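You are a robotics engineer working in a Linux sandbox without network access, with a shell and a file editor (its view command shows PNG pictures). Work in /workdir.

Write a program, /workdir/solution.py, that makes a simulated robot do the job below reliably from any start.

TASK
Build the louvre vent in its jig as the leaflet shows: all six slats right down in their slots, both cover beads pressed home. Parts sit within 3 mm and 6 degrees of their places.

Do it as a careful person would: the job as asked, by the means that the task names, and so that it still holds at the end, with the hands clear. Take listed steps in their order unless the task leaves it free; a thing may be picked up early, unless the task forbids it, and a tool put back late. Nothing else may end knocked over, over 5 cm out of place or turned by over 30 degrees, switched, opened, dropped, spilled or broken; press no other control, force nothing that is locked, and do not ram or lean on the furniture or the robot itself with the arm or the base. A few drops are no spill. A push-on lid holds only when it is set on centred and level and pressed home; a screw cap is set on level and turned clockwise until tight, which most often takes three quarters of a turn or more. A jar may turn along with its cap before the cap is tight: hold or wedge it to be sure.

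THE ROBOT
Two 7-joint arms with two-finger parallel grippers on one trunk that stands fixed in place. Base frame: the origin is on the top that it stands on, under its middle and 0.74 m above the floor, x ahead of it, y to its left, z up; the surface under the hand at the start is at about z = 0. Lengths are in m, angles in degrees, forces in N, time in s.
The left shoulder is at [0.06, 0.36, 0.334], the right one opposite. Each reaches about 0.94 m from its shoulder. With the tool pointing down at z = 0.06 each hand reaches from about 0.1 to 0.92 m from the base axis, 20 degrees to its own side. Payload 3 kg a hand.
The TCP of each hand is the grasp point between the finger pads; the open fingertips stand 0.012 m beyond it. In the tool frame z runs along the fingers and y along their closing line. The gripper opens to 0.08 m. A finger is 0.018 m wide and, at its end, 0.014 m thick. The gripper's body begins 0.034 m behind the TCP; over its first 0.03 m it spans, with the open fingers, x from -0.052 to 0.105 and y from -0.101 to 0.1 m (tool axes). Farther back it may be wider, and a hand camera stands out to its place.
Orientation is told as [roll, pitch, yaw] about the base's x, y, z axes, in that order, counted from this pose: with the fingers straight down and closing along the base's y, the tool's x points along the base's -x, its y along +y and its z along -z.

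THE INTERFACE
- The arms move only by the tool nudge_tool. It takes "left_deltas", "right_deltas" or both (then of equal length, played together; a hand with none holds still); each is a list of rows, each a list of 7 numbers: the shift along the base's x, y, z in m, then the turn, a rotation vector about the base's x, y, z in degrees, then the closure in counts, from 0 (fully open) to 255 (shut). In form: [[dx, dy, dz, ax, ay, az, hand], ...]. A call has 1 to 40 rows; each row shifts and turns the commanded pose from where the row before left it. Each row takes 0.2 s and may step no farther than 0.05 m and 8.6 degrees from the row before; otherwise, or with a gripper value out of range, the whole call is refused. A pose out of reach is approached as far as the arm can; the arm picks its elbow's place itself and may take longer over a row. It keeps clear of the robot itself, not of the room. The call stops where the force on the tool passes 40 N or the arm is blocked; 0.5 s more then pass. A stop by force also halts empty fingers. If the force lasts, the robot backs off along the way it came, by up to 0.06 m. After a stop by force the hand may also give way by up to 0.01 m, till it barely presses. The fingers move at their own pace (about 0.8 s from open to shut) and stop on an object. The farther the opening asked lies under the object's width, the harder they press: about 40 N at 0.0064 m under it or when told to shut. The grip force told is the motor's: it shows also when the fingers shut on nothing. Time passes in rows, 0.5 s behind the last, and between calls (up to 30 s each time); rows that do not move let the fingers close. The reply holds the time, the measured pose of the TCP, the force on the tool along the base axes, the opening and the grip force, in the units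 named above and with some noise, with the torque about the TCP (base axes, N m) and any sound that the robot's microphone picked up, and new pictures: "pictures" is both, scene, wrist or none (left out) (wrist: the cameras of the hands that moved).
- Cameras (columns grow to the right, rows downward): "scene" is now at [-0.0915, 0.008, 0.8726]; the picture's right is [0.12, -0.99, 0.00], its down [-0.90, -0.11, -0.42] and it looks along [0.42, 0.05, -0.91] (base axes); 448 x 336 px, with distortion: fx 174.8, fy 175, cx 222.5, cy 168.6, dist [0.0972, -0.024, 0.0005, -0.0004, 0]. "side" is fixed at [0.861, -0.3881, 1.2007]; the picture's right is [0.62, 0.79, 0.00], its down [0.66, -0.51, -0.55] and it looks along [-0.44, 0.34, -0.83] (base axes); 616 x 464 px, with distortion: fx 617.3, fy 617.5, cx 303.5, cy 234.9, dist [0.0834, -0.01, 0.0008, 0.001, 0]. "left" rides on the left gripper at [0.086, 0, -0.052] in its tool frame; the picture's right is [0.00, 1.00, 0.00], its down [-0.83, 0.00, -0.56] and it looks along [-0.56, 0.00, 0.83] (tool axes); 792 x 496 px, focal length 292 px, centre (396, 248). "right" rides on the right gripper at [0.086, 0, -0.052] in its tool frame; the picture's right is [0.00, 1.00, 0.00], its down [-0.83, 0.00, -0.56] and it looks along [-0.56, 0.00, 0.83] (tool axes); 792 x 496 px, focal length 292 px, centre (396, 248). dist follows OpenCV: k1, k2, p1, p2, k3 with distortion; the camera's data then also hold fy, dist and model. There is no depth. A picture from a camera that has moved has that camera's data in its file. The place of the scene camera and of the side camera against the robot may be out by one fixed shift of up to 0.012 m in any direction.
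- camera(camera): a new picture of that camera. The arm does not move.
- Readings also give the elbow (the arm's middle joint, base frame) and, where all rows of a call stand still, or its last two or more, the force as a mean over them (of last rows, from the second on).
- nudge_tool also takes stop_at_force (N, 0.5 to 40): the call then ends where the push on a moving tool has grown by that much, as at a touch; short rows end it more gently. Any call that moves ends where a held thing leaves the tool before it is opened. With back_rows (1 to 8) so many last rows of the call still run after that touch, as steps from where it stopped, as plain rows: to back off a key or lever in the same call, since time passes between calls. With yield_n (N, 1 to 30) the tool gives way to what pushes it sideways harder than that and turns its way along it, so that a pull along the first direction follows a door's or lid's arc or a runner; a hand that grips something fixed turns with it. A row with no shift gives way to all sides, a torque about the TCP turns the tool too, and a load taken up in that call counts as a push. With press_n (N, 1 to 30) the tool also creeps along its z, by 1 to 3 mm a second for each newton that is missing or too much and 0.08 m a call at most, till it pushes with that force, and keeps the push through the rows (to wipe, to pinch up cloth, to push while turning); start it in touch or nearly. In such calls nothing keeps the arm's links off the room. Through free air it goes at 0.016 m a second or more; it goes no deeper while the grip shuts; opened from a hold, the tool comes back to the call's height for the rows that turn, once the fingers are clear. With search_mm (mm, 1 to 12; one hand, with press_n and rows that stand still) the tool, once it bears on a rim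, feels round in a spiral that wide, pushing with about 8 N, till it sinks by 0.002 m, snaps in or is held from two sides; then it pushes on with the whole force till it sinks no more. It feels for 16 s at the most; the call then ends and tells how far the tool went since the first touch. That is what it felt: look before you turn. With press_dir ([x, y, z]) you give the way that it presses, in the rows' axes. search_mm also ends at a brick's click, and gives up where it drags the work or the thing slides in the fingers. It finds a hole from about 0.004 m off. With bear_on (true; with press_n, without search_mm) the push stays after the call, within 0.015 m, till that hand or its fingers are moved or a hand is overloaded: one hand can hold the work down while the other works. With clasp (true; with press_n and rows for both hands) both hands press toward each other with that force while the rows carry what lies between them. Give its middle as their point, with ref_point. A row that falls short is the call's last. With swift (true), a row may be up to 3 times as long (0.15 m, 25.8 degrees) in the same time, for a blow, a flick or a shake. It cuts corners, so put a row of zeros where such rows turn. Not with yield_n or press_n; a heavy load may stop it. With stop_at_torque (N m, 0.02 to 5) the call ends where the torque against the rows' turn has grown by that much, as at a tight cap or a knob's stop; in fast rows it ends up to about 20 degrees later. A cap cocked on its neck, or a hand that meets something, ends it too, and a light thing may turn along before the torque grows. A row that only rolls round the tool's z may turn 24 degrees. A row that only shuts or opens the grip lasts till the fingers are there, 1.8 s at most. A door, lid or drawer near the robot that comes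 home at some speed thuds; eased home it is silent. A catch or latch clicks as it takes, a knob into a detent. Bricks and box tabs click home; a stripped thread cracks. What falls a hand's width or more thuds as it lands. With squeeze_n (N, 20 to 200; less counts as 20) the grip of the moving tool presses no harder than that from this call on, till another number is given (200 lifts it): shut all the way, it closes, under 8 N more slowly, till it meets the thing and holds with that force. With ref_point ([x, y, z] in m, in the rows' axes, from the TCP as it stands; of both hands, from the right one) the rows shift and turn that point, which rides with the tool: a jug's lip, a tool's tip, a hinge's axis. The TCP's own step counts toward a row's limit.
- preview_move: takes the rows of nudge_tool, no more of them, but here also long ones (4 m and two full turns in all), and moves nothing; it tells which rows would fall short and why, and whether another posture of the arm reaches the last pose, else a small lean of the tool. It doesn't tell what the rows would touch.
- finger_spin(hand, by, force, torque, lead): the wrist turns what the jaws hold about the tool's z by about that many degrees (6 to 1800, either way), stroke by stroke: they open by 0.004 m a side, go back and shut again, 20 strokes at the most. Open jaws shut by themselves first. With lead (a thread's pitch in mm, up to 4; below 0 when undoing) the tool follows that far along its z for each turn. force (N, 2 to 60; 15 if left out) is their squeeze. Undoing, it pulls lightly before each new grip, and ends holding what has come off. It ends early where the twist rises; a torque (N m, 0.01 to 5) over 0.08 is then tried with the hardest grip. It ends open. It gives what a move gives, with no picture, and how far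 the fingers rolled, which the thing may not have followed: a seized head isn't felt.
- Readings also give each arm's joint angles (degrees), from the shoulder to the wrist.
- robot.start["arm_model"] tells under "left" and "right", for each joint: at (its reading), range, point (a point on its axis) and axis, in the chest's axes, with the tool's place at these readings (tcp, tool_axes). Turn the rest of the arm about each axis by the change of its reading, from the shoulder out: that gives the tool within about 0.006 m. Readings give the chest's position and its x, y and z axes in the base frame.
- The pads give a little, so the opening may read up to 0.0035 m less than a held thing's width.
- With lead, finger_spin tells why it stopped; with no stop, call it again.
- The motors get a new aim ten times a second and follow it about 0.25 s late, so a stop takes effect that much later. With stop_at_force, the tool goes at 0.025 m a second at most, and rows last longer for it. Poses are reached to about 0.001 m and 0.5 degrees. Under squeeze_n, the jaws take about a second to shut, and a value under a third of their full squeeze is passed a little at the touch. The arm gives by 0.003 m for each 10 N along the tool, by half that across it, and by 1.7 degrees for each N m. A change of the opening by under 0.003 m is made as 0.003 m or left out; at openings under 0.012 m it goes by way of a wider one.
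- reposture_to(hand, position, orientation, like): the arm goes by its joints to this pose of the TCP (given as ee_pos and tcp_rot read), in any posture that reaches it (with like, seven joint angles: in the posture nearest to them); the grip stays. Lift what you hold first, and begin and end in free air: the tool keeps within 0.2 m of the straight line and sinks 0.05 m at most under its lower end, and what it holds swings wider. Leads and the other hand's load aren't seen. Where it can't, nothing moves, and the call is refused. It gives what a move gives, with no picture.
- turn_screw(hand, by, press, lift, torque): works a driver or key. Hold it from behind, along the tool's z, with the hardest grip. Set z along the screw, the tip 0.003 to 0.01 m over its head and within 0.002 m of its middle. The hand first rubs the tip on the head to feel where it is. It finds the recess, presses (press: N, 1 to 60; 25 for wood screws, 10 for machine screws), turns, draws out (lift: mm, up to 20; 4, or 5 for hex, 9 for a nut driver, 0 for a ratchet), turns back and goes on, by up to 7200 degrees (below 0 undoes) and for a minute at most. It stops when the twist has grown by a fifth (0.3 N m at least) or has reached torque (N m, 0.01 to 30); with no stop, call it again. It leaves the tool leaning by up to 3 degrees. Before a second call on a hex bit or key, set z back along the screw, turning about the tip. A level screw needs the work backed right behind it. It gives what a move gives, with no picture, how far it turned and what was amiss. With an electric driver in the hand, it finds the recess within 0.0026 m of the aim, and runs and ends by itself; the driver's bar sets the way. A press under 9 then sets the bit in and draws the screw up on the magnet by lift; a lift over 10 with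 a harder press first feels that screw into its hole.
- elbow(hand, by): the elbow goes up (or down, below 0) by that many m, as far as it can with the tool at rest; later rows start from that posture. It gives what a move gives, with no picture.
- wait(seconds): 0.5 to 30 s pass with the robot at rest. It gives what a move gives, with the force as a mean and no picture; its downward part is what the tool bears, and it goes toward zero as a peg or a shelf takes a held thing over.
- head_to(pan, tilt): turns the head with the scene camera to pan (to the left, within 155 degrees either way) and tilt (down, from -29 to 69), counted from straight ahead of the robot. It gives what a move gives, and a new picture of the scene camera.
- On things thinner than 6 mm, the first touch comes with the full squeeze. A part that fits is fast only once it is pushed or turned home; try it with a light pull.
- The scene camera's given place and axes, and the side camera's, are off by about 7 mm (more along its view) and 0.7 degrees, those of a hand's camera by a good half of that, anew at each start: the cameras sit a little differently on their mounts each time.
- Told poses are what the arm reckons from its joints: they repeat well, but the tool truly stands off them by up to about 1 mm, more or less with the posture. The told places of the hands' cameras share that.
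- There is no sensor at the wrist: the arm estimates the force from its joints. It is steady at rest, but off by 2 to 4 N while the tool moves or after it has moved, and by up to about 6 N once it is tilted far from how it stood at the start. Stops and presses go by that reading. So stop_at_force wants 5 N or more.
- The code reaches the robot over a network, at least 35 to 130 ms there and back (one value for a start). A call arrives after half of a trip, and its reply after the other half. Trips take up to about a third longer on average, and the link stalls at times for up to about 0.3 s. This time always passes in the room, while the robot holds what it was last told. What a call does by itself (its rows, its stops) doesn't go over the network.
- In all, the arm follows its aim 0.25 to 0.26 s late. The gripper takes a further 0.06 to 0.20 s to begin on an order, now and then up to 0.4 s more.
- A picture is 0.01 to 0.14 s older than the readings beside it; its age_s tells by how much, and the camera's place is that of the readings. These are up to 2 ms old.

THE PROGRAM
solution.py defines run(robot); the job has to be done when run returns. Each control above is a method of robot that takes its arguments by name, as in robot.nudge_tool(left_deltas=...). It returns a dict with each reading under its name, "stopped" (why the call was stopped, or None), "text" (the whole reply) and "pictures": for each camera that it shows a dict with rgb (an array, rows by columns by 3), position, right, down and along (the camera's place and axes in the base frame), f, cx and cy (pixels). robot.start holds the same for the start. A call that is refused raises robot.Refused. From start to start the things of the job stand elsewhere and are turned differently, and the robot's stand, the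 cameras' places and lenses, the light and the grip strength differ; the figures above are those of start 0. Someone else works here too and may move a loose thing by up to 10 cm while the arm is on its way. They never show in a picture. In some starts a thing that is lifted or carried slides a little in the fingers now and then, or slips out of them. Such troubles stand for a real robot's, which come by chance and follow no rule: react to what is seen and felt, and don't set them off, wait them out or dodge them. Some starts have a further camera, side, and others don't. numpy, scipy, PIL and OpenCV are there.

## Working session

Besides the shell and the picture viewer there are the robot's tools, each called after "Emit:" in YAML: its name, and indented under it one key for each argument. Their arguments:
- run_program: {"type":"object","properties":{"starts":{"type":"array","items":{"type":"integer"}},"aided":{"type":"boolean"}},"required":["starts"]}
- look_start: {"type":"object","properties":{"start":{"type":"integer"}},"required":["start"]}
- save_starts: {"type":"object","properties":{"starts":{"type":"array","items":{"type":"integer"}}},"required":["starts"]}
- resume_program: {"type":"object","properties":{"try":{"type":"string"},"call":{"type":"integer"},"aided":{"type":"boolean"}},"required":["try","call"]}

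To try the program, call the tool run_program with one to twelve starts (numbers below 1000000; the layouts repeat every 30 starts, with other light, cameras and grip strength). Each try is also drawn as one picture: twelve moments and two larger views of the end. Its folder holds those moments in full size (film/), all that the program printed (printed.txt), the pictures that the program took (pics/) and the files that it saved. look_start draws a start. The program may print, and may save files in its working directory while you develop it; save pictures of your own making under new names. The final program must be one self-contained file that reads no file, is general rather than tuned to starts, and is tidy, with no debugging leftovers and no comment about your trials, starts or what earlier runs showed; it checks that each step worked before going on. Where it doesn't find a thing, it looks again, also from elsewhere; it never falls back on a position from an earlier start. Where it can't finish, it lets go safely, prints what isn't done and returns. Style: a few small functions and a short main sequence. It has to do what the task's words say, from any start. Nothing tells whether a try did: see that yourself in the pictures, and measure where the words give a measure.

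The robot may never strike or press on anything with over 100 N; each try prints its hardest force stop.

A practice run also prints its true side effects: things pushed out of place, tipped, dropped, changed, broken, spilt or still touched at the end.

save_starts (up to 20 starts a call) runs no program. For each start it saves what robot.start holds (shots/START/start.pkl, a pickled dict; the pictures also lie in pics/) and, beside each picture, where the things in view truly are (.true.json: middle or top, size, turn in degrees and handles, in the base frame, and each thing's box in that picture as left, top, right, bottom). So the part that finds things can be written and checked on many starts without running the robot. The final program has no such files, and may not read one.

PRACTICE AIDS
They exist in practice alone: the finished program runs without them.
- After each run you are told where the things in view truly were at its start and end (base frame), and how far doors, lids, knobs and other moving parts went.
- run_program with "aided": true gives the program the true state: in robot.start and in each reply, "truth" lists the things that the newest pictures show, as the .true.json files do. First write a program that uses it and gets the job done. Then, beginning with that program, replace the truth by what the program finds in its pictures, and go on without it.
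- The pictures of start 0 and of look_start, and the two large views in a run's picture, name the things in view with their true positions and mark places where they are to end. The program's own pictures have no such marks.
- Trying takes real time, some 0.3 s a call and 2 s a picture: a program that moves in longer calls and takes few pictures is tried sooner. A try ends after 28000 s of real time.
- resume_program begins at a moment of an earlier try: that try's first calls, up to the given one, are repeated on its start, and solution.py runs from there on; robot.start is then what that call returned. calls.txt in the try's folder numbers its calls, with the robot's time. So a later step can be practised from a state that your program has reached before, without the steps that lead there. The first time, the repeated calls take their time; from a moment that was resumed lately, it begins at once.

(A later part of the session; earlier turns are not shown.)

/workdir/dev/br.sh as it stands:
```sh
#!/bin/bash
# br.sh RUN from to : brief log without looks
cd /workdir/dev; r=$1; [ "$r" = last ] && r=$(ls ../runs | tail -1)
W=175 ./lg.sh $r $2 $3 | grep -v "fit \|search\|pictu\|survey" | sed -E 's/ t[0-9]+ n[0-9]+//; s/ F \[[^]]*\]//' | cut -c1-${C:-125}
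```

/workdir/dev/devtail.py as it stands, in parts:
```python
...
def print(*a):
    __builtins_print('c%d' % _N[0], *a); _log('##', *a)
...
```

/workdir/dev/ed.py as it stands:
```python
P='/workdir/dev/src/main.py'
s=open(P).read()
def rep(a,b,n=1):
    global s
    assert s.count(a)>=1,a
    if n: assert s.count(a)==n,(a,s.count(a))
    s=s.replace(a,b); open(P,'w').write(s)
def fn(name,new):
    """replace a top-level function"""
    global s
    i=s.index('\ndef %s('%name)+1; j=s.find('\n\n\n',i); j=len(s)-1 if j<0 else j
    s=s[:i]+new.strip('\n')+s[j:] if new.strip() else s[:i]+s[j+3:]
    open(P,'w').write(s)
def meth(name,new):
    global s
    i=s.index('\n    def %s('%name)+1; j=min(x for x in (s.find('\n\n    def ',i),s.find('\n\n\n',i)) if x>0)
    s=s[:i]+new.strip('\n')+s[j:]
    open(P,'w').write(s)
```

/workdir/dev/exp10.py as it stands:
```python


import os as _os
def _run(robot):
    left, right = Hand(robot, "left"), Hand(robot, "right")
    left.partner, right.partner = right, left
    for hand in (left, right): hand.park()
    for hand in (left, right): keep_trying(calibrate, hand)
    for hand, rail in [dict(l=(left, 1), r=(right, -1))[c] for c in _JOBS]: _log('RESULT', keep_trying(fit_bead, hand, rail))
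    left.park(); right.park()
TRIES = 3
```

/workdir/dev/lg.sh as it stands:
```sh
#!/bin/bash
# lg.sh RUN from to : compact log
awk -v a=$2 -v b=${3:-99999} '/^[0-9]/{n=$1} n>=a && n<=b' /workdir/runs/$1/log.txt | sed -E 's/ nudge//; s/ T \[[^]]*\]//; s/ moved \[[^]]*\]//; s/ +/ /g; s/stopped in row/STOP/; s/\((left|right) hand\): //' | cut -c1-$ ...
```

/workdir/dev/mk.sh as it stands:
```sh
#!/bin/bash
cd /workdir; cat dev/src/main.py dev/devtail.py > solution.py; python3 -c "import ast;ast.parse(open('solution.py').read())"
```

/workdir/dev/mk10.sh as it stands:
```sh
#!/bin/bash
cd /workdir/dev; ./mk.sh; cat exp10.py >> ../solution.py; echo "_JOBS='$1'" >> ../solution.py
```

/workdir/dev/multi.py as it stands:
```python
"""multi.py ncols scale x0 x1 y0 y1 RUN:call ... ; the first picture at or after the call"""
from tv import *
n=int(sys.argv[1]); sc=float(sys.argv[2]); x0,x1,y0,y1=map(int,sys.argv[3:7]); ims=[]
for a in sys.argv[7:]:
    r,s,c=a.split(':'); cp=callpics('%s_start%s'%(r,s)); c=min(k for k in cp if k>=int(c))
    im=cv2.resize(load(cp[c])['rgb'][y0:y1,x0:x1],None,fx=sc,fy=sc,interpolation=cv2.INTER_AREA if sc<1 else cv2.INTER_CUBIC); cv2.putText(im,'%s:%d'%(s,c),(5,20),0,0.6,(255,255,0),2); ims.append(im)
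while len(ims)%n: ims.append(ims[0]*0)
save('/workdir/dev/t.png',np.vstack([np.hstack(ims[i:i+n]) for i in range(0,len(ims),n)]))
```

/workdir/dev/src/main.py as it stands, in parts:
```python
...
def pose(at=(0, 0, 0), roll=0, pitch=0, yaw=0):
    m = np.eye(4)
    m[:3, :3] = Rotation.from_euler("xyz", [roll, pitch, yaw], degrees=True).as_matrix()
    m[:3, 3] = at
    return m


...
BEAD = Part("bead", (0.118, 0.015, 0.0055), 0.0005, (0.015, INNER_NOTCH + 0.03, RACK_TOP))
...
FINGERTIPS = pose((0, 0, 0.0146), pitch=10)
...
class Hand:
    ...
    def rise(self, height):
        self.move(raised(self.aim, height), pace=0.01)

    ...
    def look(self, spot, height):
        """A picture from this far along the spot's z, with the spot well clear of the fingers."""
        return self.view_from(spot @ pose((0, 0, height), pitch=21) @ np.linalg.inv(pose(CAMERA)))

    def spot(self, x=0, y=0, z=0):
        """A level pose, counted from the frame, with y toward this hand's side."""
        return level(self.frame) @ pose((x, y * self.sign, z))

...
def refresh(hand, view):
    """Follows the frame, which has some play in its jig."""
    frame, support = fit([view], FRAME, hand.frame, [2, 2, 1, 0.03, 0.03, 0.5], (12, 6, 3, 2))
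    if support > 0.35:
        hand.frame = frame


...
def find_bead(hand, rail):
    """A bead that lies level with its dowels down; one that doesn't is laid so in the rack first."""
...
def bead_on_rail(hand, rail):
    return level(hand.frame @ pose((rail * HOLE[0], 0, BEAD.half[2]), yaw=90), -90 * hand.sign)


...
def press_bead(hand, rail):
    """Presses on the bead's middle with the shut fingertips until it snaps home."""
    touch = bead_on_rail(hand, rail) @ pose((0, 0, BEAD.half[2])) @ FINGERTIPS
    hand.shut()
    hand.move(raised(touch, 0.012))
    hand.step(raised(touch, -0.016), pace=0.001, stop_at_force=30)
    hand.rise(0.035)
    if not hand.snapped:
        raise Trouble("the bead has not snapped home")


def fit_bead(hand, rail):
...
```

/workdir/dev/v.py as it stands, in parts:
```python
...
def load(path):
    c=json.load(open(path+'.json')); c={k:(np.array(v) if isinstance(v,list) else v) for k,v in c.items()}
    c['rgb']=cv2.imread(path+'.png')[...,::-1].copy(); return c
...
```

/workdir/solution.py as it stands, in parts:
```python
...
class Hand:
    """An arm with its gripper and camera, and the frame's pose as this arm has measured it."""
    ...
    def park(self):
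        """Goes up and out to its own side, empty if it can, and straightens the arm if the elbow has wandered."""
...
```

Emit:
resume_program:
  try: "030_start153"
  call: 193

```text
start 153: the program ran to its end; ended at 586 s after 58 calls; force stops 0; side effects: none; picture: runs/032_start153/film.png
truly, at the start (base frame, m): louvre slat middle [0.36, 0.265, 0.043], turned -90.0 degrees; louvre slat middle [0.36, 0.315, 0.043], turned -90.0 degrees; louvre slat middle [0.36, 0.365, 0.043], turned -90.0 degrees; louvre slat middle [0.36, -0.125, 0.043], turned -90.0 degrees; louvre slat middle [0.36, -0.175, 0.043], turned -90.0 degrees; louvre slat middle [0.36, -0.225, 0.043], turned -90.0 degrees; cover bead middle [0.36, -0.3, 0.033], turned 0.0 degrees; cover bead middle [0.36, 0.44, 0.033], turned 0.0 degrees; louvre vent leaflet middle [0.643, 0.039, 0.133], turned -91.0 degrees; louvre frame middle [0.36, 0.07, 0.038], turned -90.0 degrees; louvre vent kit board middle [0.36, 0.07, 0.018], turned -90.0 degrees
truly, at the end (base frame, m): louvre slat middle [0.36, 0.144, 0.039], turned -90.0 degrees; louvre slat middle [0.36, 0.115, 0.039], turned -90.0 degrees; louvre slat middle [0.36, 0.086, 0.039], turned -90.0 degrees; louvre slat middle [0.361, 0.057, 0.039], turned -90.0 degrees; louvre slat middle [0.36, 0.028, 0.039], turned -90.0 degrees; louvre slat middle [0.36, -0.001, 0.039], turned -90.0 degrees; cover bead middle [0.36, -0.3, 0.033], turned 0.0 degrees; cover bead middle [0.434, 0.071, 0.057], turned -90.0 degrees; blue buffing cloth middle [0.351, 0.605, 0.018], its own corners [[0.242, 0.576, 0.001], [0.35, 0.602, 0.001], [0.471, 0.672, 0.001], [0.374, 0.541, 0.001]], 26% lying open
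```

```bash
cd /workdir/dev; ./br.sh last 22 | grep "LOOSE\|##\|RESULT\|STOP\|reach"; ./mk10.sh r
```

```text
 LOOSE bead (array([ 47., 225., -6.]), array([91., 0., 0.]))
 LOOSE bead (array([ 16., 230., -16.]), array([ 3., -0., -4.]))
54 l g255 stop_ [434.5 70.3 80.9] [0.0, 9.8, -90.0] op0.0 [ 4 22 34 136 -34 37 -25] STOP 25 TOUCH heard: snap
RESULT True
```

Emit:
resume_program:
  try: "026_start158"
  call: 174
  aided: true

```text
start 158: the program crashed; ended at 501 s after 65 calls; force stops 0; side effects: none; picture: runs/033_start158/film.png
truly, at the start (base frame, m): louvre slat middle [0.31, 0.215, 0.043], turned -90.0 degrees; louvre slat middle [0.31, 0.265, 0.043], turned -90.0 degrees; louvre slat middle [0.31, 0.315, 0.043], turned -90.0 degrees; louvre slat middle [0.31, -0.175, 0.043], turned -90.0 degrees; louvre slat middle [0.31, -0.225, 0.043], turned -90.0 degrees; louvre slat middle [0.31, -0.275, 0.043], turned -90.0 degrees; cover bead middle [0.31, -0.35, 0.033], turned 0.0 degrees; cover bead middle [0.31, 0.39, 0.033], turned 0.0 degrees; louvre vent leaflet middle [0.583, -0.034, 0.133], turned -85.0 degrees; louvre frame middle [0.31, 0.02, 0.038], turned -90.0 degrees; louvre vent kit board middle [0.31, 0.02, 0.018], turned -90.0 degrees
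truly, at the end (base frame, m): louvre slat middle [0.31, 0.094, 0.039], turned -90.0 degrees; louvre slat middle [0.31, 0.065, 0.039], turned -90.0 degrees; louvre slat middle [0.31, 0.036, 0.039], turned -90.0 degrees; louvre slat middle [0.31, 0.007, 0.039], turned -90.0 degrees; louvre slat middle [0.31, -0.022, 0.039], turned -90.0 degrees; louvre slat middle [0.31, -0.051, 0.039], turned -90.0 degrees; cover bead middle [0.262, -0.025, 0.057], turned 52.0 degrees; cover bead middle [0.384, 0.021, 0.057], turned -90.0 degrees; blue buffing cloth middle [0.301, 0.555, 0.018], its own corners [[0.192, 0.526, 0.001], [0.3, 0.552, 0.001], [0.421, 0.622, 0.001], [0.324, 0.491, 0.001]], 26% lying open
c10 calibrate: the frame is not to be seen
c21 calibrate: the frame is not to be seen
c32 calibrate: the frame is not to be seen
c42 calibrate: the frame is not to be seen
c52 calibrate: the frame is not to be seen
c62 calibrate: the frame is not to be seen
Traceback (most recent call last):
  File "solution.py", line 855, in run
    try: _run(_Rob(robot))
         ~~~~^^^^^^^^^^^^^
  File "solution.py", line 866, in _run
    for hand, rail in [dict(l=(left, 1), r=(right, -1))[c] for c in _JOBS]: _log('RESULT', keep_trying(fit_bead, hand, rail))
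                                                                                           ~~~~~~~~~~~^^^^^^^^^^^^^^^^^^^^^^
  File "solution.py", line 772, in keep_trying
    if attempt(step, hand, *args):
       ~~~~~~~^^^^^^^^^^^^^^^^^^^
  File "solution.py", line 761, in attempt
    step(hand, *args)
    ~~~~^^^^^^^^^^^^^
  File "solution.py", line 751, in fit_bead
    bead = find_bead(hand, rail)
  File "solution.py", line 701, in find_bead
    bead = find_loose(hand, BEAD, PLACES, [bead_on_rail(hand, -rail)])
                                           ~~~~~~~~~~~~^^^^^^^^^^^^^
  File "solution.py", line 711, in bead_on_rail
    return level(hand.frame @ pose((rail * HOLE[0], 0, BEAD.half[2]), yaw=90), -90 * hand.sign)
                 ~~~~~~~~~~~^~~~~~~~~~~~~~~~~~~~~~~~~~~~~~~~~~~~~~~~~~~~~~~~~
ValueError: matmul: Input operand 0 does not have enough dimensions (has 0, gufunc core with signature (n?,k),(k,m?)->(n?,m?) requires 1)
```

```bash
cd /workdir/dev; ./br.sh last 22 | head -60
```

```text
22 l g0 [561.2 0.1 377. ] [-0.2, 20.9, -0.1] op80.0 [ -5 32 52 78 -10 96 45] 
23 l g0 [561.3 0.2 376.7] [-0.2, 20.9, -0.1] op80.0 [ -5 32 52 78 -10 96 45] 
24 l g0 [419.8 439. 340. ] [0.2, 17.3, 0.1] op80.0 [-43 -24 29 137 6 81 -20] 
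25 l repos g0 hand,posit,orien,like [419.7 439.7 339.9] [0.0, 17.1, 0.0] op80.0 [ -4 -21 -6 137 -5 81 -8] 
## calibrate: the frame is not to be seen
33 l g0 [561.4 0.7 376.9] [-0.1, 21.0, 0.2] op80.0 [16 25 20 78 4 96 36] 
34 l g0 [561.6 0.8 376.7] [-0.1, 21.0, 0.2] op80.0 [16 25 20 78 4 96 36] 
35 l g0 [420.7 438.5 340.3] [0.3, 17.2, -0.1] op80.0 [ -8 -21 -3 137 -4 81 -9] 
## calibrate: the frame is not to be seen
43 r g0 [561. -0.5 376.9] [0.0, 20.8, 0.0] op79.9 [27 24 6 78 9 96 33] 
44 r g0 [561. -0.5 377.1] [0.0, 20.9, 0.0] op79.9 [27 24 6 78 9 96 33] 
45 r g0 [ 419.7 -440.7 339.9] [0.3, 17.2, 0.2] op79.9 [ 7 -22 -16 137 -8 81 -5] 
## calibrate: the frame is not to be seen
53 r g0 [562.2 -0.3 376. ] [0.1, 21.1, 0.1] op79.9 [25 24 9 78 8 96 33] 
54 r g0 [562.2 -0.3 376.1] [0.1, 21.1, 0.1] op79.9 [25 24 9 78 8 96 33] 
55 r g0 [ 420.1 -440.9 340.1] [-0.2, 16.9, -0.1] op79.9 [ 2 -22 -12 137 -7 81 -6] 
## calibrate: the frame is not to be seen
63 r g0 [561.8 -0.4 376.6] [-0.1, 20.9, -0.1] op79.9 [22 24 13 78 6 96 34] 
64 r g0 [561.9 -0.5 376.5] [-0.1, 20.9, -0.1] op79.9 [22 24 13 78 6 96 34] 
65 r g0 [ 420.9 -439.1 340.2] [0.0, 16.9, -0.2] op79.9 [ -2 -21 -8 137 -6 81 -7] 
Traceback (most recent call last):
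 File "solution.py", line 855, in run
 try: _run(_Rob(robot))
 ~~~~^^^^^^^^^^^^^
 File "solution.py", line 866, in _run
 for hand, rail in [dict(l=(left, 1), r=(right, -1))[c] for c in _JOBS]: _log('RESULT', keep_trying(fit_bead, hand, rail))
 ~~~~~~~~~~~^^^^^^^^^^^^^^^^^^^^^^
 File "solution.py", line 772, in keep_trying
 if attempt(step, hand, *args):
 ~~~~~~~^^^^^^^^^^^^^^^^^^^
 File "solution.py", line 761, in attempt
 step(hand, *args)
 ~~~~^^^^^^^^^^^^^
 File "solution.py", line 751, in fit_bead
 bead = find_bead(hand, rail)
 File "solution.py", line 701, in find_bead
 bead = find_loose(hand, BEAD, PLACES, [bead_on_rail(hand, -rail)])
 ~~~~~~~~~~~~^^^^^^^^^^^^^
 File "solution.py", line 711, in bead_on_rail
 return level(hand.frame @ pose((rail * HOLE[0], 0, BEAD.half[2]), yaw=90), -90 * hand.sign)
 ~~~~~~~~~~~^~~~~~~~~~~~~~~~~~~~~~~~~~~~~~~~~~~~~~~~~~~~~~~~~
ValueError: matmul: Input operand 0 does not have enough dimensions (has 0, gufunc core with signature (n?,k),(k,m?)->(n?,m?)
```

```bash
cd /workdir/dev; cat > mkres.py <<'E'
"""mkres.py RUN call 'code' : builds solution.py that resumes with the run's calibration and runs the code (left, right are defined)"""
import sys,pickle,subprocess
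run,call,code=sys.argv[1],int(sys.argv[2]),sys.argv[3]
d='/workdir/runs/'+run
side={int(l.split()[0]):l.split()[1] for l in open(d+'/log.txt') if l[:1].isdigit()}
cal={}
for f in pickle.load(open(d+'/fits.pkl','rb')):
    if f['name']=='frame' and f['calls'][-1]<=call and f['sup']>.6: cal[side[f['calls'][-1]]]=(f['pose'].tolist(),f['mount'].tolist())
subprocess.run('/workdir/dev/mk.sh')
open('/workdir/solution.py','a').write('''

TRIES = 3
def _run(robot):
    left, right = Hand(robot, "left"), Hand(robot, "right")
    left.partner, right.partner = right, left
    for hand, (frame, mount) in ((left, %r), (right, %r)):
        hand.frame, hand.mount[:] = np.array(frame), mount
    %s
    left.park(); right.park()
'''%(cal['l'],cal['r'],code))
E
python3 mkres.py 026_start158 174 "right.park(); _log('RESULT', keep_trying(fit_bead, right, -1))"; tail -c 300 ../solution.py
```

```text
0, 0.0, 1.0]], [2.9729192560219944, 2.760693803160497, -0.5281926808414198, -0.27684609125732024, 0.20687815123703004, 0.09235764591682459]))):
        hand.frame, hand.mount[:] = np.array(frame), mount
    right.park(); _log('RESULT', keep_trying(fit_bead, right, -1))
    left.park(); right.park()
```

Emit:
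resume_program:
  try: "026_start158"
  call: 174
  aided: true

```text
start 158: the program ran to its end; ended at 442 s after 30 calls; force stops 0; side effects: none; picture: runs/034_start158/film.png
truly, at the start (base frame, m): louvre slat middle [0.31, 0.215, 0.043], turned -90.0 degrees; louvre slat middle [0.31, 0.265, 0.043], turned -90.0 degrees; louvre slat middle [0.31, 0.315, 0.043], turned -90.0 degrees; louvre slat middle [0.31, -0.175, 0.043], turned -90.0 degrees; louvre slat middle [0.31, -0.225, 0.043], turned -90.0 degrees; louvre slat middle [0.31, -0.275, 0.043], turned -90.0 degrees; cover bead middle [0.31, -0.35, 0.033], turned 0.0 degrees; cover bead middle [0.31, 0.39, 0.033], turned 0.0 degrees; louvre vent leaflet middle [0.583, -0.034, 0.133], turned -85.0 degrees; louvre frame middle [0.31, 0.02, 0.038], turned -90.0 degrees; louvre vent kit board middle [0.31, 0.02, 0.018], turned -90.0 degrees
truly, at the end (base frame, m): louvre slat middle [0.31, 0.094, 0.039], turned -90.0 degrees; louvre slat middle [0.31, 0.065, 0.039], turned -90.0 degrees; louvre slat middle [0.31, 0.036, 0.039], turned -90.0 degrees; louvre slat middle [0.31, 0.007, 0.039], turned -90.0 degrees; louvre slat middle [0.311, -0.022, 0.039], turned -90.0 degrees; louvre slat middle [0.31, -0.051, 0.039], turned -90.0 degrees; cover bead middle [0.236, 0.02, 0.057], turned 90.0 degrees; cover bead middle [0.384, 0.021, 0.057], turned -90.0 degrees; blue buffing cloth middle [0.301, 0.555, 0.018], its own corners [[0.192, 0.526, 0.001], [0.3, 0.552, 0.001], [0.421, 0.622, 0.001], [0.324, 0.491, 0.001]], 26% lying open
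```

```bash
cd /workdir/dev; ./br.sh last 0 | head -60
```

```text
1 r g0 [243.2 9.6 125.9] [-0.1, 22.8, 82.6] op79.9 [ 49 10 17 138 -11 55 -8] 
2 r g0 [242.8 10. 269.6] [0.0, 22.6, 82.6] op79.9 [ 48 -6 18 132 -5 75 -15] 
3 r g0 [ 420.1 -439.8 340.3] [-0.2, 17.2, -0.3] op79.9 [ 10 -22 -19 137 -9 82 -4] 
 LOOSE bead (array([-49., -46., 4.]), array([ 1., 1., 52.]))
13 r g95 [262.6 -26. 111. ] [0.2, 20.3, 51.5] op49.9 [ 38 8 20 144 -1 48 7] 
14 r g95 stop_ [263. -26.4 70.7] [0.2, 20.3, 51.5] op49.9 [ 42 15 15 144 -2 42 8] 
15 r g255 [262.6 -26.3 70.8] [-0.2, 20.1, 51.4] op29.2 [ 42 15 15 144 -3 42 8] 
16 r g255 [262.1 -26.3 135.7] [-0.2, 20.1, 51.4] op29.2 [ 42 4 16 144 1 52 6] 
17 r g255 [311.6 -99.7 126.5] [0.0, 20.0, 0.2] op29.2 [ 33 0 9 153 19 44 26] 
19 r g255 [236.4 19.3 86.4] [-0.2, 19.4, 90.1] op29.2 [ 46 15 21 140 -19 46 -8] 
20 r g255 stop_ [236.5 19.5 74.8] [-0.2, 19.4, 90.1] op29.2 [ 46 17 20 139 -20 44 -7] 
22 r g114 [236.5 19.5 74.8] [-0.2, 19.4, 90.1] op44.2 [ 46 17 20 139 -20 44 -7] 
23 r g114 [236.7 19.2 109.9] [-0.2, 19.4, 90.1] op44.2 [ 45 12 22 140 -16 48 -10] 
24 r g255 [236.6 19.2 109.8] [-0.2, 19.4, 90.1] op0.0 [ 45 12 22 140 -16 48 -10] 
25 r g255 [237. 20.3 93.2] [0.2, 9.8, 90.3] op0.0 [ 42 11 22 146 -15 34 -13] 
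26 r g255 stop_ [236.8 20.7 80.6] [0.2, 9.8, 90.3] op0.0 [ 43 13 21 146 -17 32 -11] STOP 24 TOUCH heard: snap
27 r g255 [236.4 19.6 115.3] [0.2, 9.8, 90.3] op0.0 [ 42 7 24 146 -11 37 -15] 
RESULT True
28 r g255 [236.1 18.5 135.8] [0.2, 9.8, 90.2] op0.0 [ 41 4 24 147 -8 39 -18] 
29 r g255 [236.2 18.1 270. ] [0.2, 9.7, 90.3] op0.0 [ 42 -14 24 141 2 61 -26] 
30 r g255 [ 420.2 -440.7 340.3] [-0.1, 17.3, -0.1] op0.0 [ 0 -21 -10 137 -6 81 -7] 
```

```bash
cd /workdir/dev; W=330 ./lg.sh 026_start163 262 278 | grep -v search; echo; grep -h "snap" ../runs/02[126]_*/log.txt | grep "^[0-9]" | sed -E 's/.* n([0-9]+) g255 ([a-z_,]*) +\[ *([-0-9. ]*)\].* F (\[[^]]*\]).*(stopped in row [0-9]+).*/\1 \2 \3 \4 \5/' | cut -c1-100 | head -24
```

```text
262 r t576 n11 g95 stop_ [ 360.8 -451.1 47.2] [0.1, 20.1, 0.2] F [1.6, -0.7, 1.3] op50.4 [-12 11 -3 157 -9 32 -7] 
263 r t577 n1 g255 [ 360.8 -451.1 47.3] [0.1, 20.2, 0.2] F [1.5, -0.8, 1.3] op29.3 [-12 11 -3 157 -9 32 -7] 
264 r t579 n7 g255 [ 360.8 -450.9 112.8] [0.1, 20.1, 0.2] F [1.0, -1.1, -1.8] op29.3 [-12 -3 -3 158 -8 44 -9] 
265 r t581 n7 g255 [ 360.1 -199.8 126.7] [0.1, 20.1, 0.2] F [2.4, -2.4, -0.8] op29.3 [ 9 -2 16 154 12 46 15] 
266 r t585 n14 g255 pictu [286. -80.9 100. ] [-0.1, 23.2, 89.6] F [2.2, 0.1, -1.2] op29.3 [ 24 7 30 150 -23 46 -15] 
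 fit frame [266] sup 0.24 at [361.9 -80. 55.3] [-0. 0.1 0.1] ERR [ 1.9 -1.1 -0.7] true yaw -90.0 tilt 0 
 fit bead [266] sup 0.88 at [286.6 -81.6 88.2] [-0.1 2.9 89.7] ERR [ 0.6 0.2 -2.3] true yaw 90.0 tilt 3 
267 r t586 n1 g255 [286.2 -80.2 85.5] [0.2, 20.4, 90.1] F [0.5, -1.4, 0.3] op29.3 [ 24 9 30 151 -25 41 -15] 
268 r t588 n11 g255 stop_ [286.1 -80.3 80.1] [0.2, 20.4, 90.1] F [1.4, -0.3, -1.5] op29.3 [ 21 10 32 151 -27 41 -13] STOP 9 TOUCH
269 r t605 n5 g255 press,press,searc [285.8 -78.5 71.4] [0.1, 20.9, 88.6] F [0.5, -3.8, 2.7] op29.3 [ 22 12 31 150 -29 41 -10] STOP 5 it sank and bears again, or is held from two sides; the commanded pose is now t the right tool went since the first touch: [-0.0007, 0.0018, -0.0009]
270 r t606 n2 g255 pictu [285.8 -78.5 71.4] [0.0, 20.9, 88.6] F [0.6, -1.6, 0.8] op29.3 [ 22 12 31 150 -29 41 -10] 
 fit bead [270] sup 1.00 at [286.3 -78.7 60.5] [ 0. 0.1 89.2] ERR [ 0.3 0.3 -2. ] true yaw 89.0 tilt 0 
271 r t607 n1 g113 [285.8 -78.5 71.3] [0.0, 20.9, 88.6] F [0.6, -0.5, -1.3] op44.4 [ 22 12 31 150 -29 41 -10] 
272 r t609 n4 g113 [285.2 -78.9 105.6] [0.0, 20.8, 88.6] F [2.5, 0.0, -1.7] op44.4 [ 20 5 34 151 -21 44 -17] 
273 r t610 n1 g255 [285.2 -78.6 106. ] [0.0, 20.8, 88.6] F [1.7, 0.5, -2.3] op0.0 [ 20 5 34 151 -20 44 -17] 
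274 r t611 n2 g255 [286.7 -80.7 94.1] [0.0, 10.3, 89.9] F [0.8, -0.7, 0.0] op0.0 [ 18 3 33 158 -17 29 -23] 
275 r t616 n29 g255 stop_ [287.1 -80.4 80.5] [-0.1, 9.8, 89.9] F [1.3, -0.8, -0.3] op0.0 [ 18 6 31 157 -22 26 -20] STOP 20 the force on the tool passed its limit at 75 N (the readings are from after th heard: snap
276 r t617 n4 g255 [286.6 -80.5 115.1] [-0.1, 9.8, 89.9] F [0.2, -1.3, -1.9] op0.0 [ 18 -2 34 158 -10 31 -29] 
277 r t619 n4 g255 [286.2 -80.3 269.6] [-0.2, 9.7, 89.9] F [2.3, -1.2, -1.5] op0.0 [ 25 -27 28 152 7 60 -44] 
278 r t622 n12 g255 [ 420.1 -441.2 340.1] [0.1, 16.9, 0.1] F [1.6, 1.1, -1.5] op0.0 [-15 -21 3 137 -2 80 -11] 

29 stop_ 385.8  70.3  80.8 [-0.3, -0.4, 3.6] stopped in row 23
29 stop_ 235.6  70.2  81.  [0.3, -0.5, 2.8] stopped in row 25
29 stop_ 384.9  20.1  80.8 [-1.3, -0.8, 0.7] stopped in row 23
29 stop_ 237.4  21.6  80.7 [1.6, -1.2, 3.2] stopped in row 24
5 press,press,searc 434.3  70.1  71.9 [-0.1, -3.2, 2.1] stopped in row 5
5 press,press,searc 285.2  70.8  72.1 [0.6, -0.7, 1.2] stopped in row 5
5 press,press,searc 434.7  21.3  71.9 [2.0, -1.0, -0.8] stopped in row 5
29 stop_ 287.6  21.2  80.9 [-0.4, -2.1, 2.1] stopped in row 23
29 stop_ 384.3  20.8  80.8 [-0.5, 0.1, 3.9] stopped in row 22
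29 stop_ 236.7  21.5  80.8 [-1.3, -0.2, 4.7] stopped in row 24
29 stop_ 435.6  69.8  80.6 [0.8, 1.3, 3.2] stopped in row 25
29 stop_ 287.   70.8  81.3 [0.0, 1.6, 1.8] stopped in row 25
28 stop_ 384.  120.1  80.8 [-1.2, -0.1, 0.4] stopped in row 24
29 stop_ 237.2 121.8  80.5 [0.0, 0.9, 0.6] stopped in row 26
29 stop_ 383.   20.2  80.8 [-1.2, -0.1, 2.1] stopped in row 24
28 stop_ 236.3  20.6  80.7 [-0.1, -0.2, 2.4] stopped in row 24
29 stop_ 434.9  69.6  80.8 [0.1, 0.7, 2.5] stopped in row 25
29 stop_ 286.3  71.   80.7 [-0.2, 0.2, 3.4] stopped in row 26
29 stop_ 384.7  20.4  80.7 [0.3, 1.7, 2.8] stopped in row 25
29 stop_ 385.  119.7  80.9 [0.8, -1.8, 1.3] stopped in row 23
29 stop_ 235.2 121.4  80.5 [0.1, 0.7, 2.9] stopped in row 24
29 stop_ 385.5  20.3  80.8 [-0.6, -0.2, 2.4] stopped in row 24
29 stop_ 434.5 -79.4  80.5 [0.6, 0.9, 1.1] stopped in row 27
29 stop_ 287.1 -80.4  80.5 [1.3, -0.8, -0.3] stopped in row 20
```

```bash
cd /workdir/dev; python3 mkres.py 026_start163 272 "press_bead(right, -1); right.look(right.spot(),0.25)"
```

```text
(no output)
```

Emit:
resume_program:
  try: "026_start163"
  call: 272
  aided: true

```text
start 163: the program ran to its end; ended at 625 s after 8 calls; force stops 1, the hardest at 62 N; side effects: none; picture: runs/035_start163/film.png
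truly, at the start (base frame, m): louvre slat middle [0.36, 0.115, 0.043], turned -90.0 degrees; louvre slat middle [0.36, 0.165, 0.043], turned -90.0 degrees; louvre slat middle [0.36, 0.215, 0.043], turned -90.0 degrees; louvre slat middle [0.36, -0.275, 0.043], turned -90.0 degrees; louvre slat middle [0.36, -0.325, 0.043], turned -90.0 degrees; louvre slat middle [0.36, -0.375, 0.043], turned -90.0 degrees; cover bead middle [0.36, -0.45, 0.033], turned 0.0 degrees; cover bead middle [0.36, 0.29, 0.033], turned 0.0 degrees; louvre vent leaflet middle [0.64, -0.111, 0.133], turned -91.0 degrees; louvre frame middle [0.36, -0.08, 0.038], turned -90.0 degrees
truly, at the end (base frame, m): louvre slat middle [0.361, -0.006, 0.039], turned -91.0 degrees; louvre slat middle [0.361, -0.035, 0.039], turned -91.0 degrees; louvre slat middle [0.36, -0.064, 0.039], turned -91.0 degrees; louvre slat middle [0.36, -0.093, 0.039], turned -91.0 degrees; louvre slat middle [0.36, -0.151, 0.039], turned -91.0 degrees; louvre slat middle [0.36, -0.122, 0.039], turned -91.0 degrees; cover bead middle [0.286, -0.079, 0.057], turned 89.0 degrees; cover bead middle [0.434, -0.08, 0.057], turned -91.0 degrees; blue buffing cloth middle [0.351, 0.455, 0.018], its own corners [[0.242, 0.426, 0.001], [0.35, 0.452, 0.001], [0.471, 0.522, 0.001], [0.374, 0.391, 0.001]], 26% lying open
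```

```bash
cd /workdir/dev; W=300 ./lg.sh $(ls ../runs | tail -1) 0 5; python3 multi.py 2 1 100 700 0 400 026:163:266 026:163:270
```

```text
1 r t610 n1 g255 [285.2 -78.5 105.9] [0.0, 20.8, 88.6] F [1.7, 0.5, -2.3] op0.0 [ 20 5 34 151 -20 44 -17] 
2 r t611 n2 g255 [287. -80.3 94.2] [-0.1, 10.2, 89.9] F [0.9, -0.4, 0.0] op0.0 [ 18 3 33 158 -17 29 -23] 
3 r t616 n29 g255 stop_ [287.1 -80. 80.6] [0.0, 10.1, 89.9] F [1.1, -0.9, -1.7] op0.0 [ 18 7 31 157 -22 27 -19] STOP 20 the force on the tool passed its limit at 62 N (the readings are from after th heard: snap
4 r t617 n4 g255 [286.4 -80.2 115.6] [-0.1, 10.1, 89.9] F [0.2, -0.5, -1.3] op0.0 [ 18 -2 34 158 -10 32 -29] 
5 r t621 n14 g255 pictu [421.8 -80.2 226. ] [0.0, 21.0, 0.1] F [1.1, -1.0, -0.8] op0.0 [ 10 3 24 130 11 66 27] 
```

View /workdir/dev/t.png

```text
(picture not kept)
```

```bash
cd /workdir/dev; cat > pv.sh <<'E'
#!/bin/bash
cd /workdir/dev; python3 mkres.py 026_start163 272 "hand = right; touch = bead_on_rail(hand, -1) @ pose((0, 0, BEAD.half[2])) @ FINGERTIPS; $1; hand.rise(0.035); print('snapped', hand.snapped, (hand.pose[2,3]*1000).round(1)); return"
E
chmod +x pv.sh; ./pv.sh "hand.shut(); hand.move(raised(touch, 0.012)); hand.step(raised(touch, -0.004), pace=0.001, stop_at_force=5); hand.rest(25, press_n=30, press_dir=[0,0,-1])"
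```

```text
(no output)
```

Emit:
resume_program:
  try: "026_start163"
  call: 272

```text
start 163: the program ran to its end; ended at 618 s after 6 calls; force stops 1, the hardest at 45 N; side effects: none; picture: runs/036_start163/film.png
truly, at the start (base frame, m): louvre slat middle [0.36, 0.115, 0.043], turned -90.0 degrees; louvre slat middle [0.36, 0.165, 0.043], turned -90.0 degrees; louvre slat middle [0.36, 0.215, 0.043], turned -90.0 degrees; louvre slat middle [0.36, -0.275, 0.043], turned -90.0 degrees; louvre slat middle [0.36, -0.325, 0.043], turned -90.0 degrees; louvre slat middle [0.36, -0.375, 0.043], turned -90.0 degrees; cover bead middle [0.36, -0.45, 0.033], turned 0.0 degrees; cover bead middle [0.36, 0.29, 0.033], turned 0.0 degrees; louvre vent leaflet middle [0.64, -0.111, 0.133], turned -91.0 degrees; louvre frame middle [0.36, -0.08, 0.038], turned -90.0 degrees
truly, at the end (base frame, m): louvre slat middle [0.361, -0.006, 0.039], turned -91.0 degrees; louvre slat middle [0.361, -0.035, 0.039], turned -91.0 degrees; louvre slat middle [0.36, -0.064, 0.039], turned -91.0 degrees; louvre slat middle [0.36, -0.093, 0.039], turned -91.0 degrees; louvre slat middle [0.359, -0.151, 0.039], turned -91.0 degrees; louvre slat middle [0.36, -0.122, 0.039], turned -91.0 degrees; cover bead middle [0.286, -0.079, 0.057], turned 89.0 degrees; cover bead middle [0.434, -0.08, 0.057], turned -91.0 degrees; louvre frame middle [0.36, -0.08, 0.038], turned -91.0 degrees; louvre vent kit board middle [0.36, -0.08, 0.018], turned -90.0 degrees; blue buffing cloth middle [0.351, 0.455, 0.018], its own corners [[0.242, 0.426, 0.001], [0.35, 0.452, 0.001], [0.471, 0.522, 0.001], [0.374, 0.391, 0.001]], 26% lying open; louvre vent leaflet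 middle [0.64, -0.111, 0.133], turned -91.0 degrees
c6 snapped True 115.9
```

```bash
cd /workdir/dev; W=260 ./lg.sh $(ls ../runs | tail -1) 3 5;  ./pv.sh "hand.closure=215; hand.move(raised(touch, 0.012), rest=3); hand.step(raised(touch, -0.016), pace=0.001, stop_at_force=30)"
```

```text
3 r t612 n1 g255 [286.3 -81. 92.8] [-0.3, 9.9, 89.9] F [2.0, -1.6, -0.7] op0.0 [ 18 3 33 158 -18 28 -23] 
4 r t615 n16 g255 stop_ [286.4 -80.7 81.7] [0.1, 9.7, 89.9] F [0.6, -1.0, -0.7] op0.0 [ 18 6 32 157 -21 26 -20] STOP 13 TOUCH
5 r t616 n25 g255 press,press [286.6 -80.7 80.5] [0.1, 9.6, 90.0] F [2.4, -2.2, -1.9] op0.0 [ 18 6 31 157 -22 26 -20] STOP 3 the force on the tool passed its limit at 45 N (the readings are from after the heard: snap
```

Emit:
resume_program:
  try: "026_start163"
  call: 272

```text
start 163: the program ran to its end; ended at 617 s after 4 calls; force stops 1, the hardest at 70 N; side effects: none; picture: runs/037_start163/film.png
truly, at the start (base frame, m): louvre slat middle [0.36, 0.115, 0.043], turned -90.0 degrees; louvre slat middle [0.36, 0.165, 0.043], turned -90.0 degrees; louvre slat middle [0.36, 0.215, 0.043], turned -90.0 degrees; louvre slat middle [0.36, -0.275, 0.043], turned -90.0 degrees; louvre slat middle [0.36, -0.325, 0.043], turned -90.0 degrees; louvre slat middle [0.36, -0.375, 0.043], turned -90.0 degrees; cover bead middle [0.36, -0.45, 0.033], turned 0.0 degrees; cover bead middle [0.36, 0.29, 0.033], turned 0.0 degrees; louvre vent leaflet middle [0.64, -0.111, 0.133], turned -91.0 degrees; louvre frame middle [0.36, -0.08, 0.038], turned -90.0 degrees
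truly, at the end (base frame, m): louvre slat middle [0.361, -0.006, 0.039], turned -91.0 degrees; louvre slat middle [0.361, -0.035, 0.039], turned -91.0 degrees; louvre slat middle [0.36, -0.064, 0.039], turned -91.0 degrees; louvre slat middle [0.36, -0.093, 0.039], turned -91.0 degrees; louvre slat middle [0.359, -0.151, 0.039], turned -91.0 degrees; louvre slat middle [0.36, -0.122, 0.039], turned -91.0 degrees; cover bead middle [0.286, -0.079, 0.057], turned 89.0 degrees; cover bead middle [0.434, -0.08, 0.057], turned -91.0 degrees; louvre frame middle [0.36, -0.08, 0.038], turned -91.0 degrees; louvre vent kit board middle [0.36, -0.08, 0.018], turned -90.0 degrees; blue buffing cloth middle [0.351, 0.455, 0.018], its own corners [[0.242, 0.426, 0.001], [0.35, 0.452, 0.001], [0.471, 0.522, 0.001], [0.374, 0.391, 0.001]], 26% lying open; louvre vent leaflet middle [0.64, -0.111, 0.133], turned -91.0 degrees
c4 snapped True 115.5
```

```bash
cd /workdir/dev; W=260 ./lg.sh $(ls ../runs | tail -1) 2 5
```

```text
2 r t612 n4 g215 [286.3 -80. 92.2] [0.1, 9.7, 89.9] F [0.6, 0.5, -0.5] op12.5 [ 18 4 33 158 -17 28 -23] 
3 r t616 n28 g215 stop_ [286.7 -80. 80.6] [0.1, 9.6, 89.9] F [1.3, -0.8, -1.8] op12.5 [ 18 6 31 157 -22 26 -20] STOP 19 the force on the tool passed its limit at 70 N (the readings are from after th heard: snap
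4 r t617 n4 g215 [286.1 -80.1 115.5] [0.1, 9.7, 89.9] F [1.6, -1.4, -3.1] op12.5 [ 18 -2 34 158 -9 31 -30] 
## snapped True 115.5
```

```bash
cd /workdir/dev; python3 mkres.py 026_start163 270 "hand = right; hand.closure = 255; hand.step(raised(hand.pose, -0.014), pace=0.001, stop_at_force=30); hand.let_go(); hand.rise(0.035); print('snapped', hand.snapped); return"; grep -h "searc" ../runs/0{15,2[126]}_*/log.txt | grep "^[0-9]" | cut -c1-90 | wc -l;  grep -h "searc" ../runs/0{15,2[126]}_*/log.txt | grep "^[0-9]" | grep -c snap
```

```text
7
3
```

Emit:
resume_program:
  try: "026_start163"
  call: 270

```text
start 163: the program ran to its end; ended at 612 s after 4 calls; force stops 1, the hardest at 46 N; side effects: none; picture: runs/038_start163/film.png
truly, at the start (base frame, m): louvre slat middle [0.36, 0.115, 0.043], turned -90.0 degrees; louvre slat middle [0.36, 0.165, 0.043], turned -90.0 degrees; louvre slat middle [0.36, 0.215, 0.043], turned -90.0 degrees; louvre slat middle [0.36, -0.275, 0.043], turned -90.0 degrees; louvre slat middle [0.36, -0.325, 0.043], turned -90.0 degrees; louvre slat middle [0.36, -0.375, 0.043], turned -90.0 degrees; cover bead middle [0.36, -0.45, 0.033], turned 0.0 degrees; cover bead middle [0.36, 0.29, 0.033], turned 0.0 degrees; louvre vent leaflet middle [0.64, -0.111, 0.133], turned -91.0 degrees; louvre frame middle [0.36, -0.08, 0.038], turned -90.0 degrees
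truly, at the end (base frame, m): louvre slat middle [0.361, -0.006, 0.039], turned -91.0 degrees; louvre slat middle [0.361, -0.035, 0.039], turned -91.0 degrees; louvre slat middle [0.36, -0.064, 0.039], turned -91.0 degrees; louvre slat middle [0.36, -0.093, 0.039], turned -91.0 degrees; louvre slat middle [0.359, -0.151, 0.039], turned -91.0 degrees; louvre slat middle [0.36, -0.122, 0.039], turned -91.0 degrees; cover bead middle [0.286, -0.079, 0.058], turned 89.0 degrees; cover bead middle [0.434, -0.081, 0.057], turned -91.0 degrees; louvre frame middle [0.36, -0.08, 0.038], turned -91.0 degrees; louvre vent kit board middle [0.36, -0.08, 0.018], turned -90.0 degrees; blue buffing cloth middle [0.351, 0.455, 0.018], its own corners [[0.242, 0.426, 0.001], [0.35, 0.452, 0.001], [0.471, 0.522, 0.001], [0.374, 0.391, 0.001]], 26% lying open; louvre vent leaflet middle [0.64, -0.111, 0.133], turned -91.0 degrees
c4 snapped False
```

```bash
cd /workdir/dev; W=260 ./lg.sh $(ls ../runs | tail -1) 0 5
```

```text
1 r t608 n14 g255 stop_ [285.7 -78.7 71.5] [0.0, 20.9, 88.7] F [0.9, 0.8, 3.6] op29.3 [ 22 12 31 150 -29 41 -10] STOP 9 the force on the tool passed its limit at 46 N (the readings are from after the
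2 r t610 n1 g113 [285.6 -78.7 71.4] [0.0, 20.9, 88.7] F [0.9, -1.7, -0.5] op44.4 [ 22 12 31 150 -29 41 -10] 
3 r t611 n4 g113 [285.2 -79.2 104.9] [0.0, 20.9, 88.7] F [1.5, -1.3, -1.8] op44.4 [ 20 5 34 151 -21 44 -17] 
4 r t612 n1 g113 [285.9 -78.2 107. ] [0.0, 20.9, 88.7] F [2.6, -2.7, -1.3] op44.4 [ 20 5 34 151 -20 45 -17] 
## snapped False
```

```bash
cd /workdir/dev; python3 - <<'EOF'
from ed import *
rep('''    if not hand.snapped:
        bead = find_bead(hand, rail)
''','''    if not hand.snapped:
        refresh(hand, hand.look(hand.spot() @ pose(yaw=-90 * hand.sign), 0.2))
        bead = find_bead(hand, rail)
''')
EOF
python3 mkres.py 026_start164 214 "right.park(); _log('RESULT', keep_trying(fit_bead, right, -1))"
```

```text
(no output)
```

Emit:
resume_program:
  try: "026_start164"
  call: 214
  aided: true

```text
start 164: the program ran to its end; ended at 745 s after 75 calls; force stops 0; side effects: none; picture: runs/039_start164/film.png
truly, at the start (base frame, m): louvre slat middle [0.36, 0.315, 0.043], turned -90.0 degrees; louvre slat middle [0.36, 0.365, 0.043], turned -90.0 degrees; louvre slat middle [0.36, 0.415, 0.043], turned -90.0 degrees; louvre slat middle [0.36, -0.075, 0.043], turned -90.0 degrees; louvre slat middle [0.36, -0.125, 0.043], turned -90.0 degrees; louvre slat middle [0.36, -0.175, 0.043], turned -90.0 degrees; cover bead middle [0.36, -0.25, 0.033], turned 0.0 degrees; cover bead middle [0.36, 0.49, 0.033], turned 0.0 degrees; louvre vent leaflet middle [0.641, 0.068, 0.133], turned -93.0 degrees; louvre frame middle [0.36, 0.12, 0.038], turned -90.0 degrees; louvre vent kit board middle [0.36, 0.12, 0.018], turned -90.0 degrees
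truly, at the end (base frame, m): louvre slat middle [0.36, 0.136, 0.039], turned -90.0 degrees; louvre slat middle [0.36, 0.194, 0.039], turned -90.0 degrees; louvre slat middle [0.36, 0.165, 0.039], turned -90.0 degrees; louvre slat middle [0.36, 0.107, 0.039], turned -90.0 degrees; louvre slat middle [0.36, 0.078, 0.039], turned -90.0 degrees; louvre slat middle [0.361, 0.049, 0.039], turned -90.0 degrees; cover bead middle [0.286, 0.121, 0.057], turned 90.0 degrees; cover bead middle [0.434, 0.121, 0.057], turned -90.0 degrees; blue buffing cloth middle [0.351, 0.655, 0.018], its own corners [[0.242, 0.626, 0.001], [0.35, 0.652, 0.001], [0.471, 0.722, 0.001], [0.374, 0.591, 0.001]], 26% lying open; louvre frame middle [0.36, 0.121, 0.038], turned -90.0 degrees
```

```bash
cd /workdir/dev; r=$(ls ../runs | tail -1); ./lg.sh $r 0 | grep "LOOSE\|##\|RESULT\|STOP\|reach\|fit frame\|repos"; python3 mkres.py 026_start152 208 "right.park(); _log('RESULT', keep_trying(fit_bead, right, -1))"
```

```text
4 r repos t497 n1 g0 hand,posit,orien,like [ 420.3 -440.2 340.1] [0.1, 16.9, 0.2] F [-0.9, -0.7, -0.5] op80.0 [ -5 -21 -6 137 -5 81 -8] 
 fit frame [5] sup 0.58 at [359.3 120.2 55.9] [-0. -0. 0.1] ERR [-0.7 -0.8 -0.1] true yaw -90.0 tilt 0 
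 LOOSE bead (array([ -1., -329., -25.]), array([152., 0., 1.]))
29 l t602 n11 g255 stop_ [ 382.7 -104.9 64.3] [-0.3, 0.3, -0.1] F [0.2, 1.8, 0.1] op10.4 [ 42 30 12 123 -12 29 63] STOP 11 TOUCH
 LOOSE bead (array([ 17., -225., -7.]), array([-90., 0., -0.]))
 LOOSE bead (array([ 16., -230., -16.]), array([ 2., -0., 5.]))
 fit frame [62] sup 0.23 at [360.7 120.8 56. ] [-0. -0. 0.1] ERR [ 0.7 -0.2 0. ] true yaw -90.0 tilt 0 
70 r t733 n29 g255 stop_ [285.3 120.7 80.8] [-0.2, 9.8, 90.2] F [-0.2, 0.8, 2.8] op0.0 [ 13 41 53 121 -48 53 8] STOP 24 TOUCH heard: snap
RESULT True
75 r repos t745 n1 g0 hand,posit,orien,like [ 420.4 -439.9 339.9] [0.1, 16.9, 0.1] F [0.2, 1.7, 0.3] op0.0 [ -5 -21 -6 137 -5 81 -8] 
```

Emit:
resume_program:
  try: "026_start152"
  call: 208
  aided: true

```text
start 152: the program ran to its end; ended at 671 s after 58 calls; force stops 0; side effects: none; picture: runs/040_start152/film.png
truly, at the start (base frame, m): louvre slat middle [0.31, 0.215, 0.043], turned -90.0 degrees; louvre slat middle [0.31, 0.265, 0.043], turned -90.0 degrees; louvre slat middle [0.31, 0.315, 0.043], turned -90.0 degrees; louvre slat middle [0.31, -0.175, 0.043], turned -90.0 degrees; louvre slat middle [0.31, -0.225, 0.043], turned -90.0 degrees; louvre slat middle [0.31, -0.275, 0.043], turned -90.0 degrees; cover bead middle [0.31, -0.35, 0.033], turned 0.0 degrees; cover bead middle [0.31, 0.39, 0.033], turned 0.0 degrees; louvre vent leaflet middle [0.576, -0.082, 0.133], turned -90.0 degrees
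truly, at the end (base frame, m): louvre slat middle [0.31, 0.094, 0.039], turned -90.0 degrees; louvre slat middle [0.311, 0.065, 0.039], turned -90.0 degrees; louvre slat middle [0.31, 0.036, 0.039], turned -90.0 degrees; louvre slat middle [0.31, 0.007, 0.039], turned -90.0 degrees; louvre slat middle [0.311, -0.022, 0.039], turned -90.0 degrees; louvre slat middle [0.311, -0.051, 0.039], turned -90.0 degrees; cover bead middle [0.237, 0.02, 0.057], turned 90.0 degrees; cover bead middle [0.385, 0.021, 0.057], turned -90.0 degrees; blue buffing cloth middle [0.301, 0.555, 0.018], its own corners [[0.192, 0.526, 0.001], [0.3, 0.552, 0.001], [0.421, 0.622, 0.001], [0.324, 0.491, 0.001]], 26% lying open
c14 fit_bead: the fingers did not close on the part
```

```bash
cd /workdir/dev; r=$(ls ../runs | tail -1); ./lg.sh $r 0 | grep "LOOSE\|##\|RESULT\|STOP\|reach\|fit frame\|repos"
```

```text
 fit frame [4] sup 0.59 at [311. 20.3 56.6] [-0. 0.1 -0. ] ERR [ 0.9 -0.7 0.6] true yaw -90.0 tilt 0 
 LOOSE bead (array([ -1., -364., -19.]), array([-3., -0., 1.]))
12 r t477 n11 g95 stop_ [ 310.4 -343.2 60.4] [-0.1, 20.0, 1.0] F [0.1, 0.6, 3.0] op49.9 [ 20 1 -16 168 2 30 0] STOP 10 TOUCH
## fit_bead: the fingers did not close on the part
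 fit frame [18] sup 0.53 at [311.3 20. 57.1] [-0. 0.1 -0. ] ERR [ 1.2 -1. 1.1] true yaw -90.0 tilt 0 
 LOOSE bead (array([ 3., -413., -23.]), array([38., -0., 2.]))
 LOOSE bead (array([ 14., -219., -17.]), array([-1., 0., -1.]))
 fit frame [46] sup 0.25 at [312.3 20.2 57.1] [-0. 0.1 0.2] ERR [ 2.2 -0.8 1.1] true yaw -90.0 tilt 0 
54 r t664 n29 g255 stop_ [237.2 20.5 80.5] [0.1, 10.2, 90.3] F [1.2, 0.0, 2.2] op0.0 [ 55 12 10 146 -12 32 -14] STOP 25 TOUCH heard: snap
RESULT True
```

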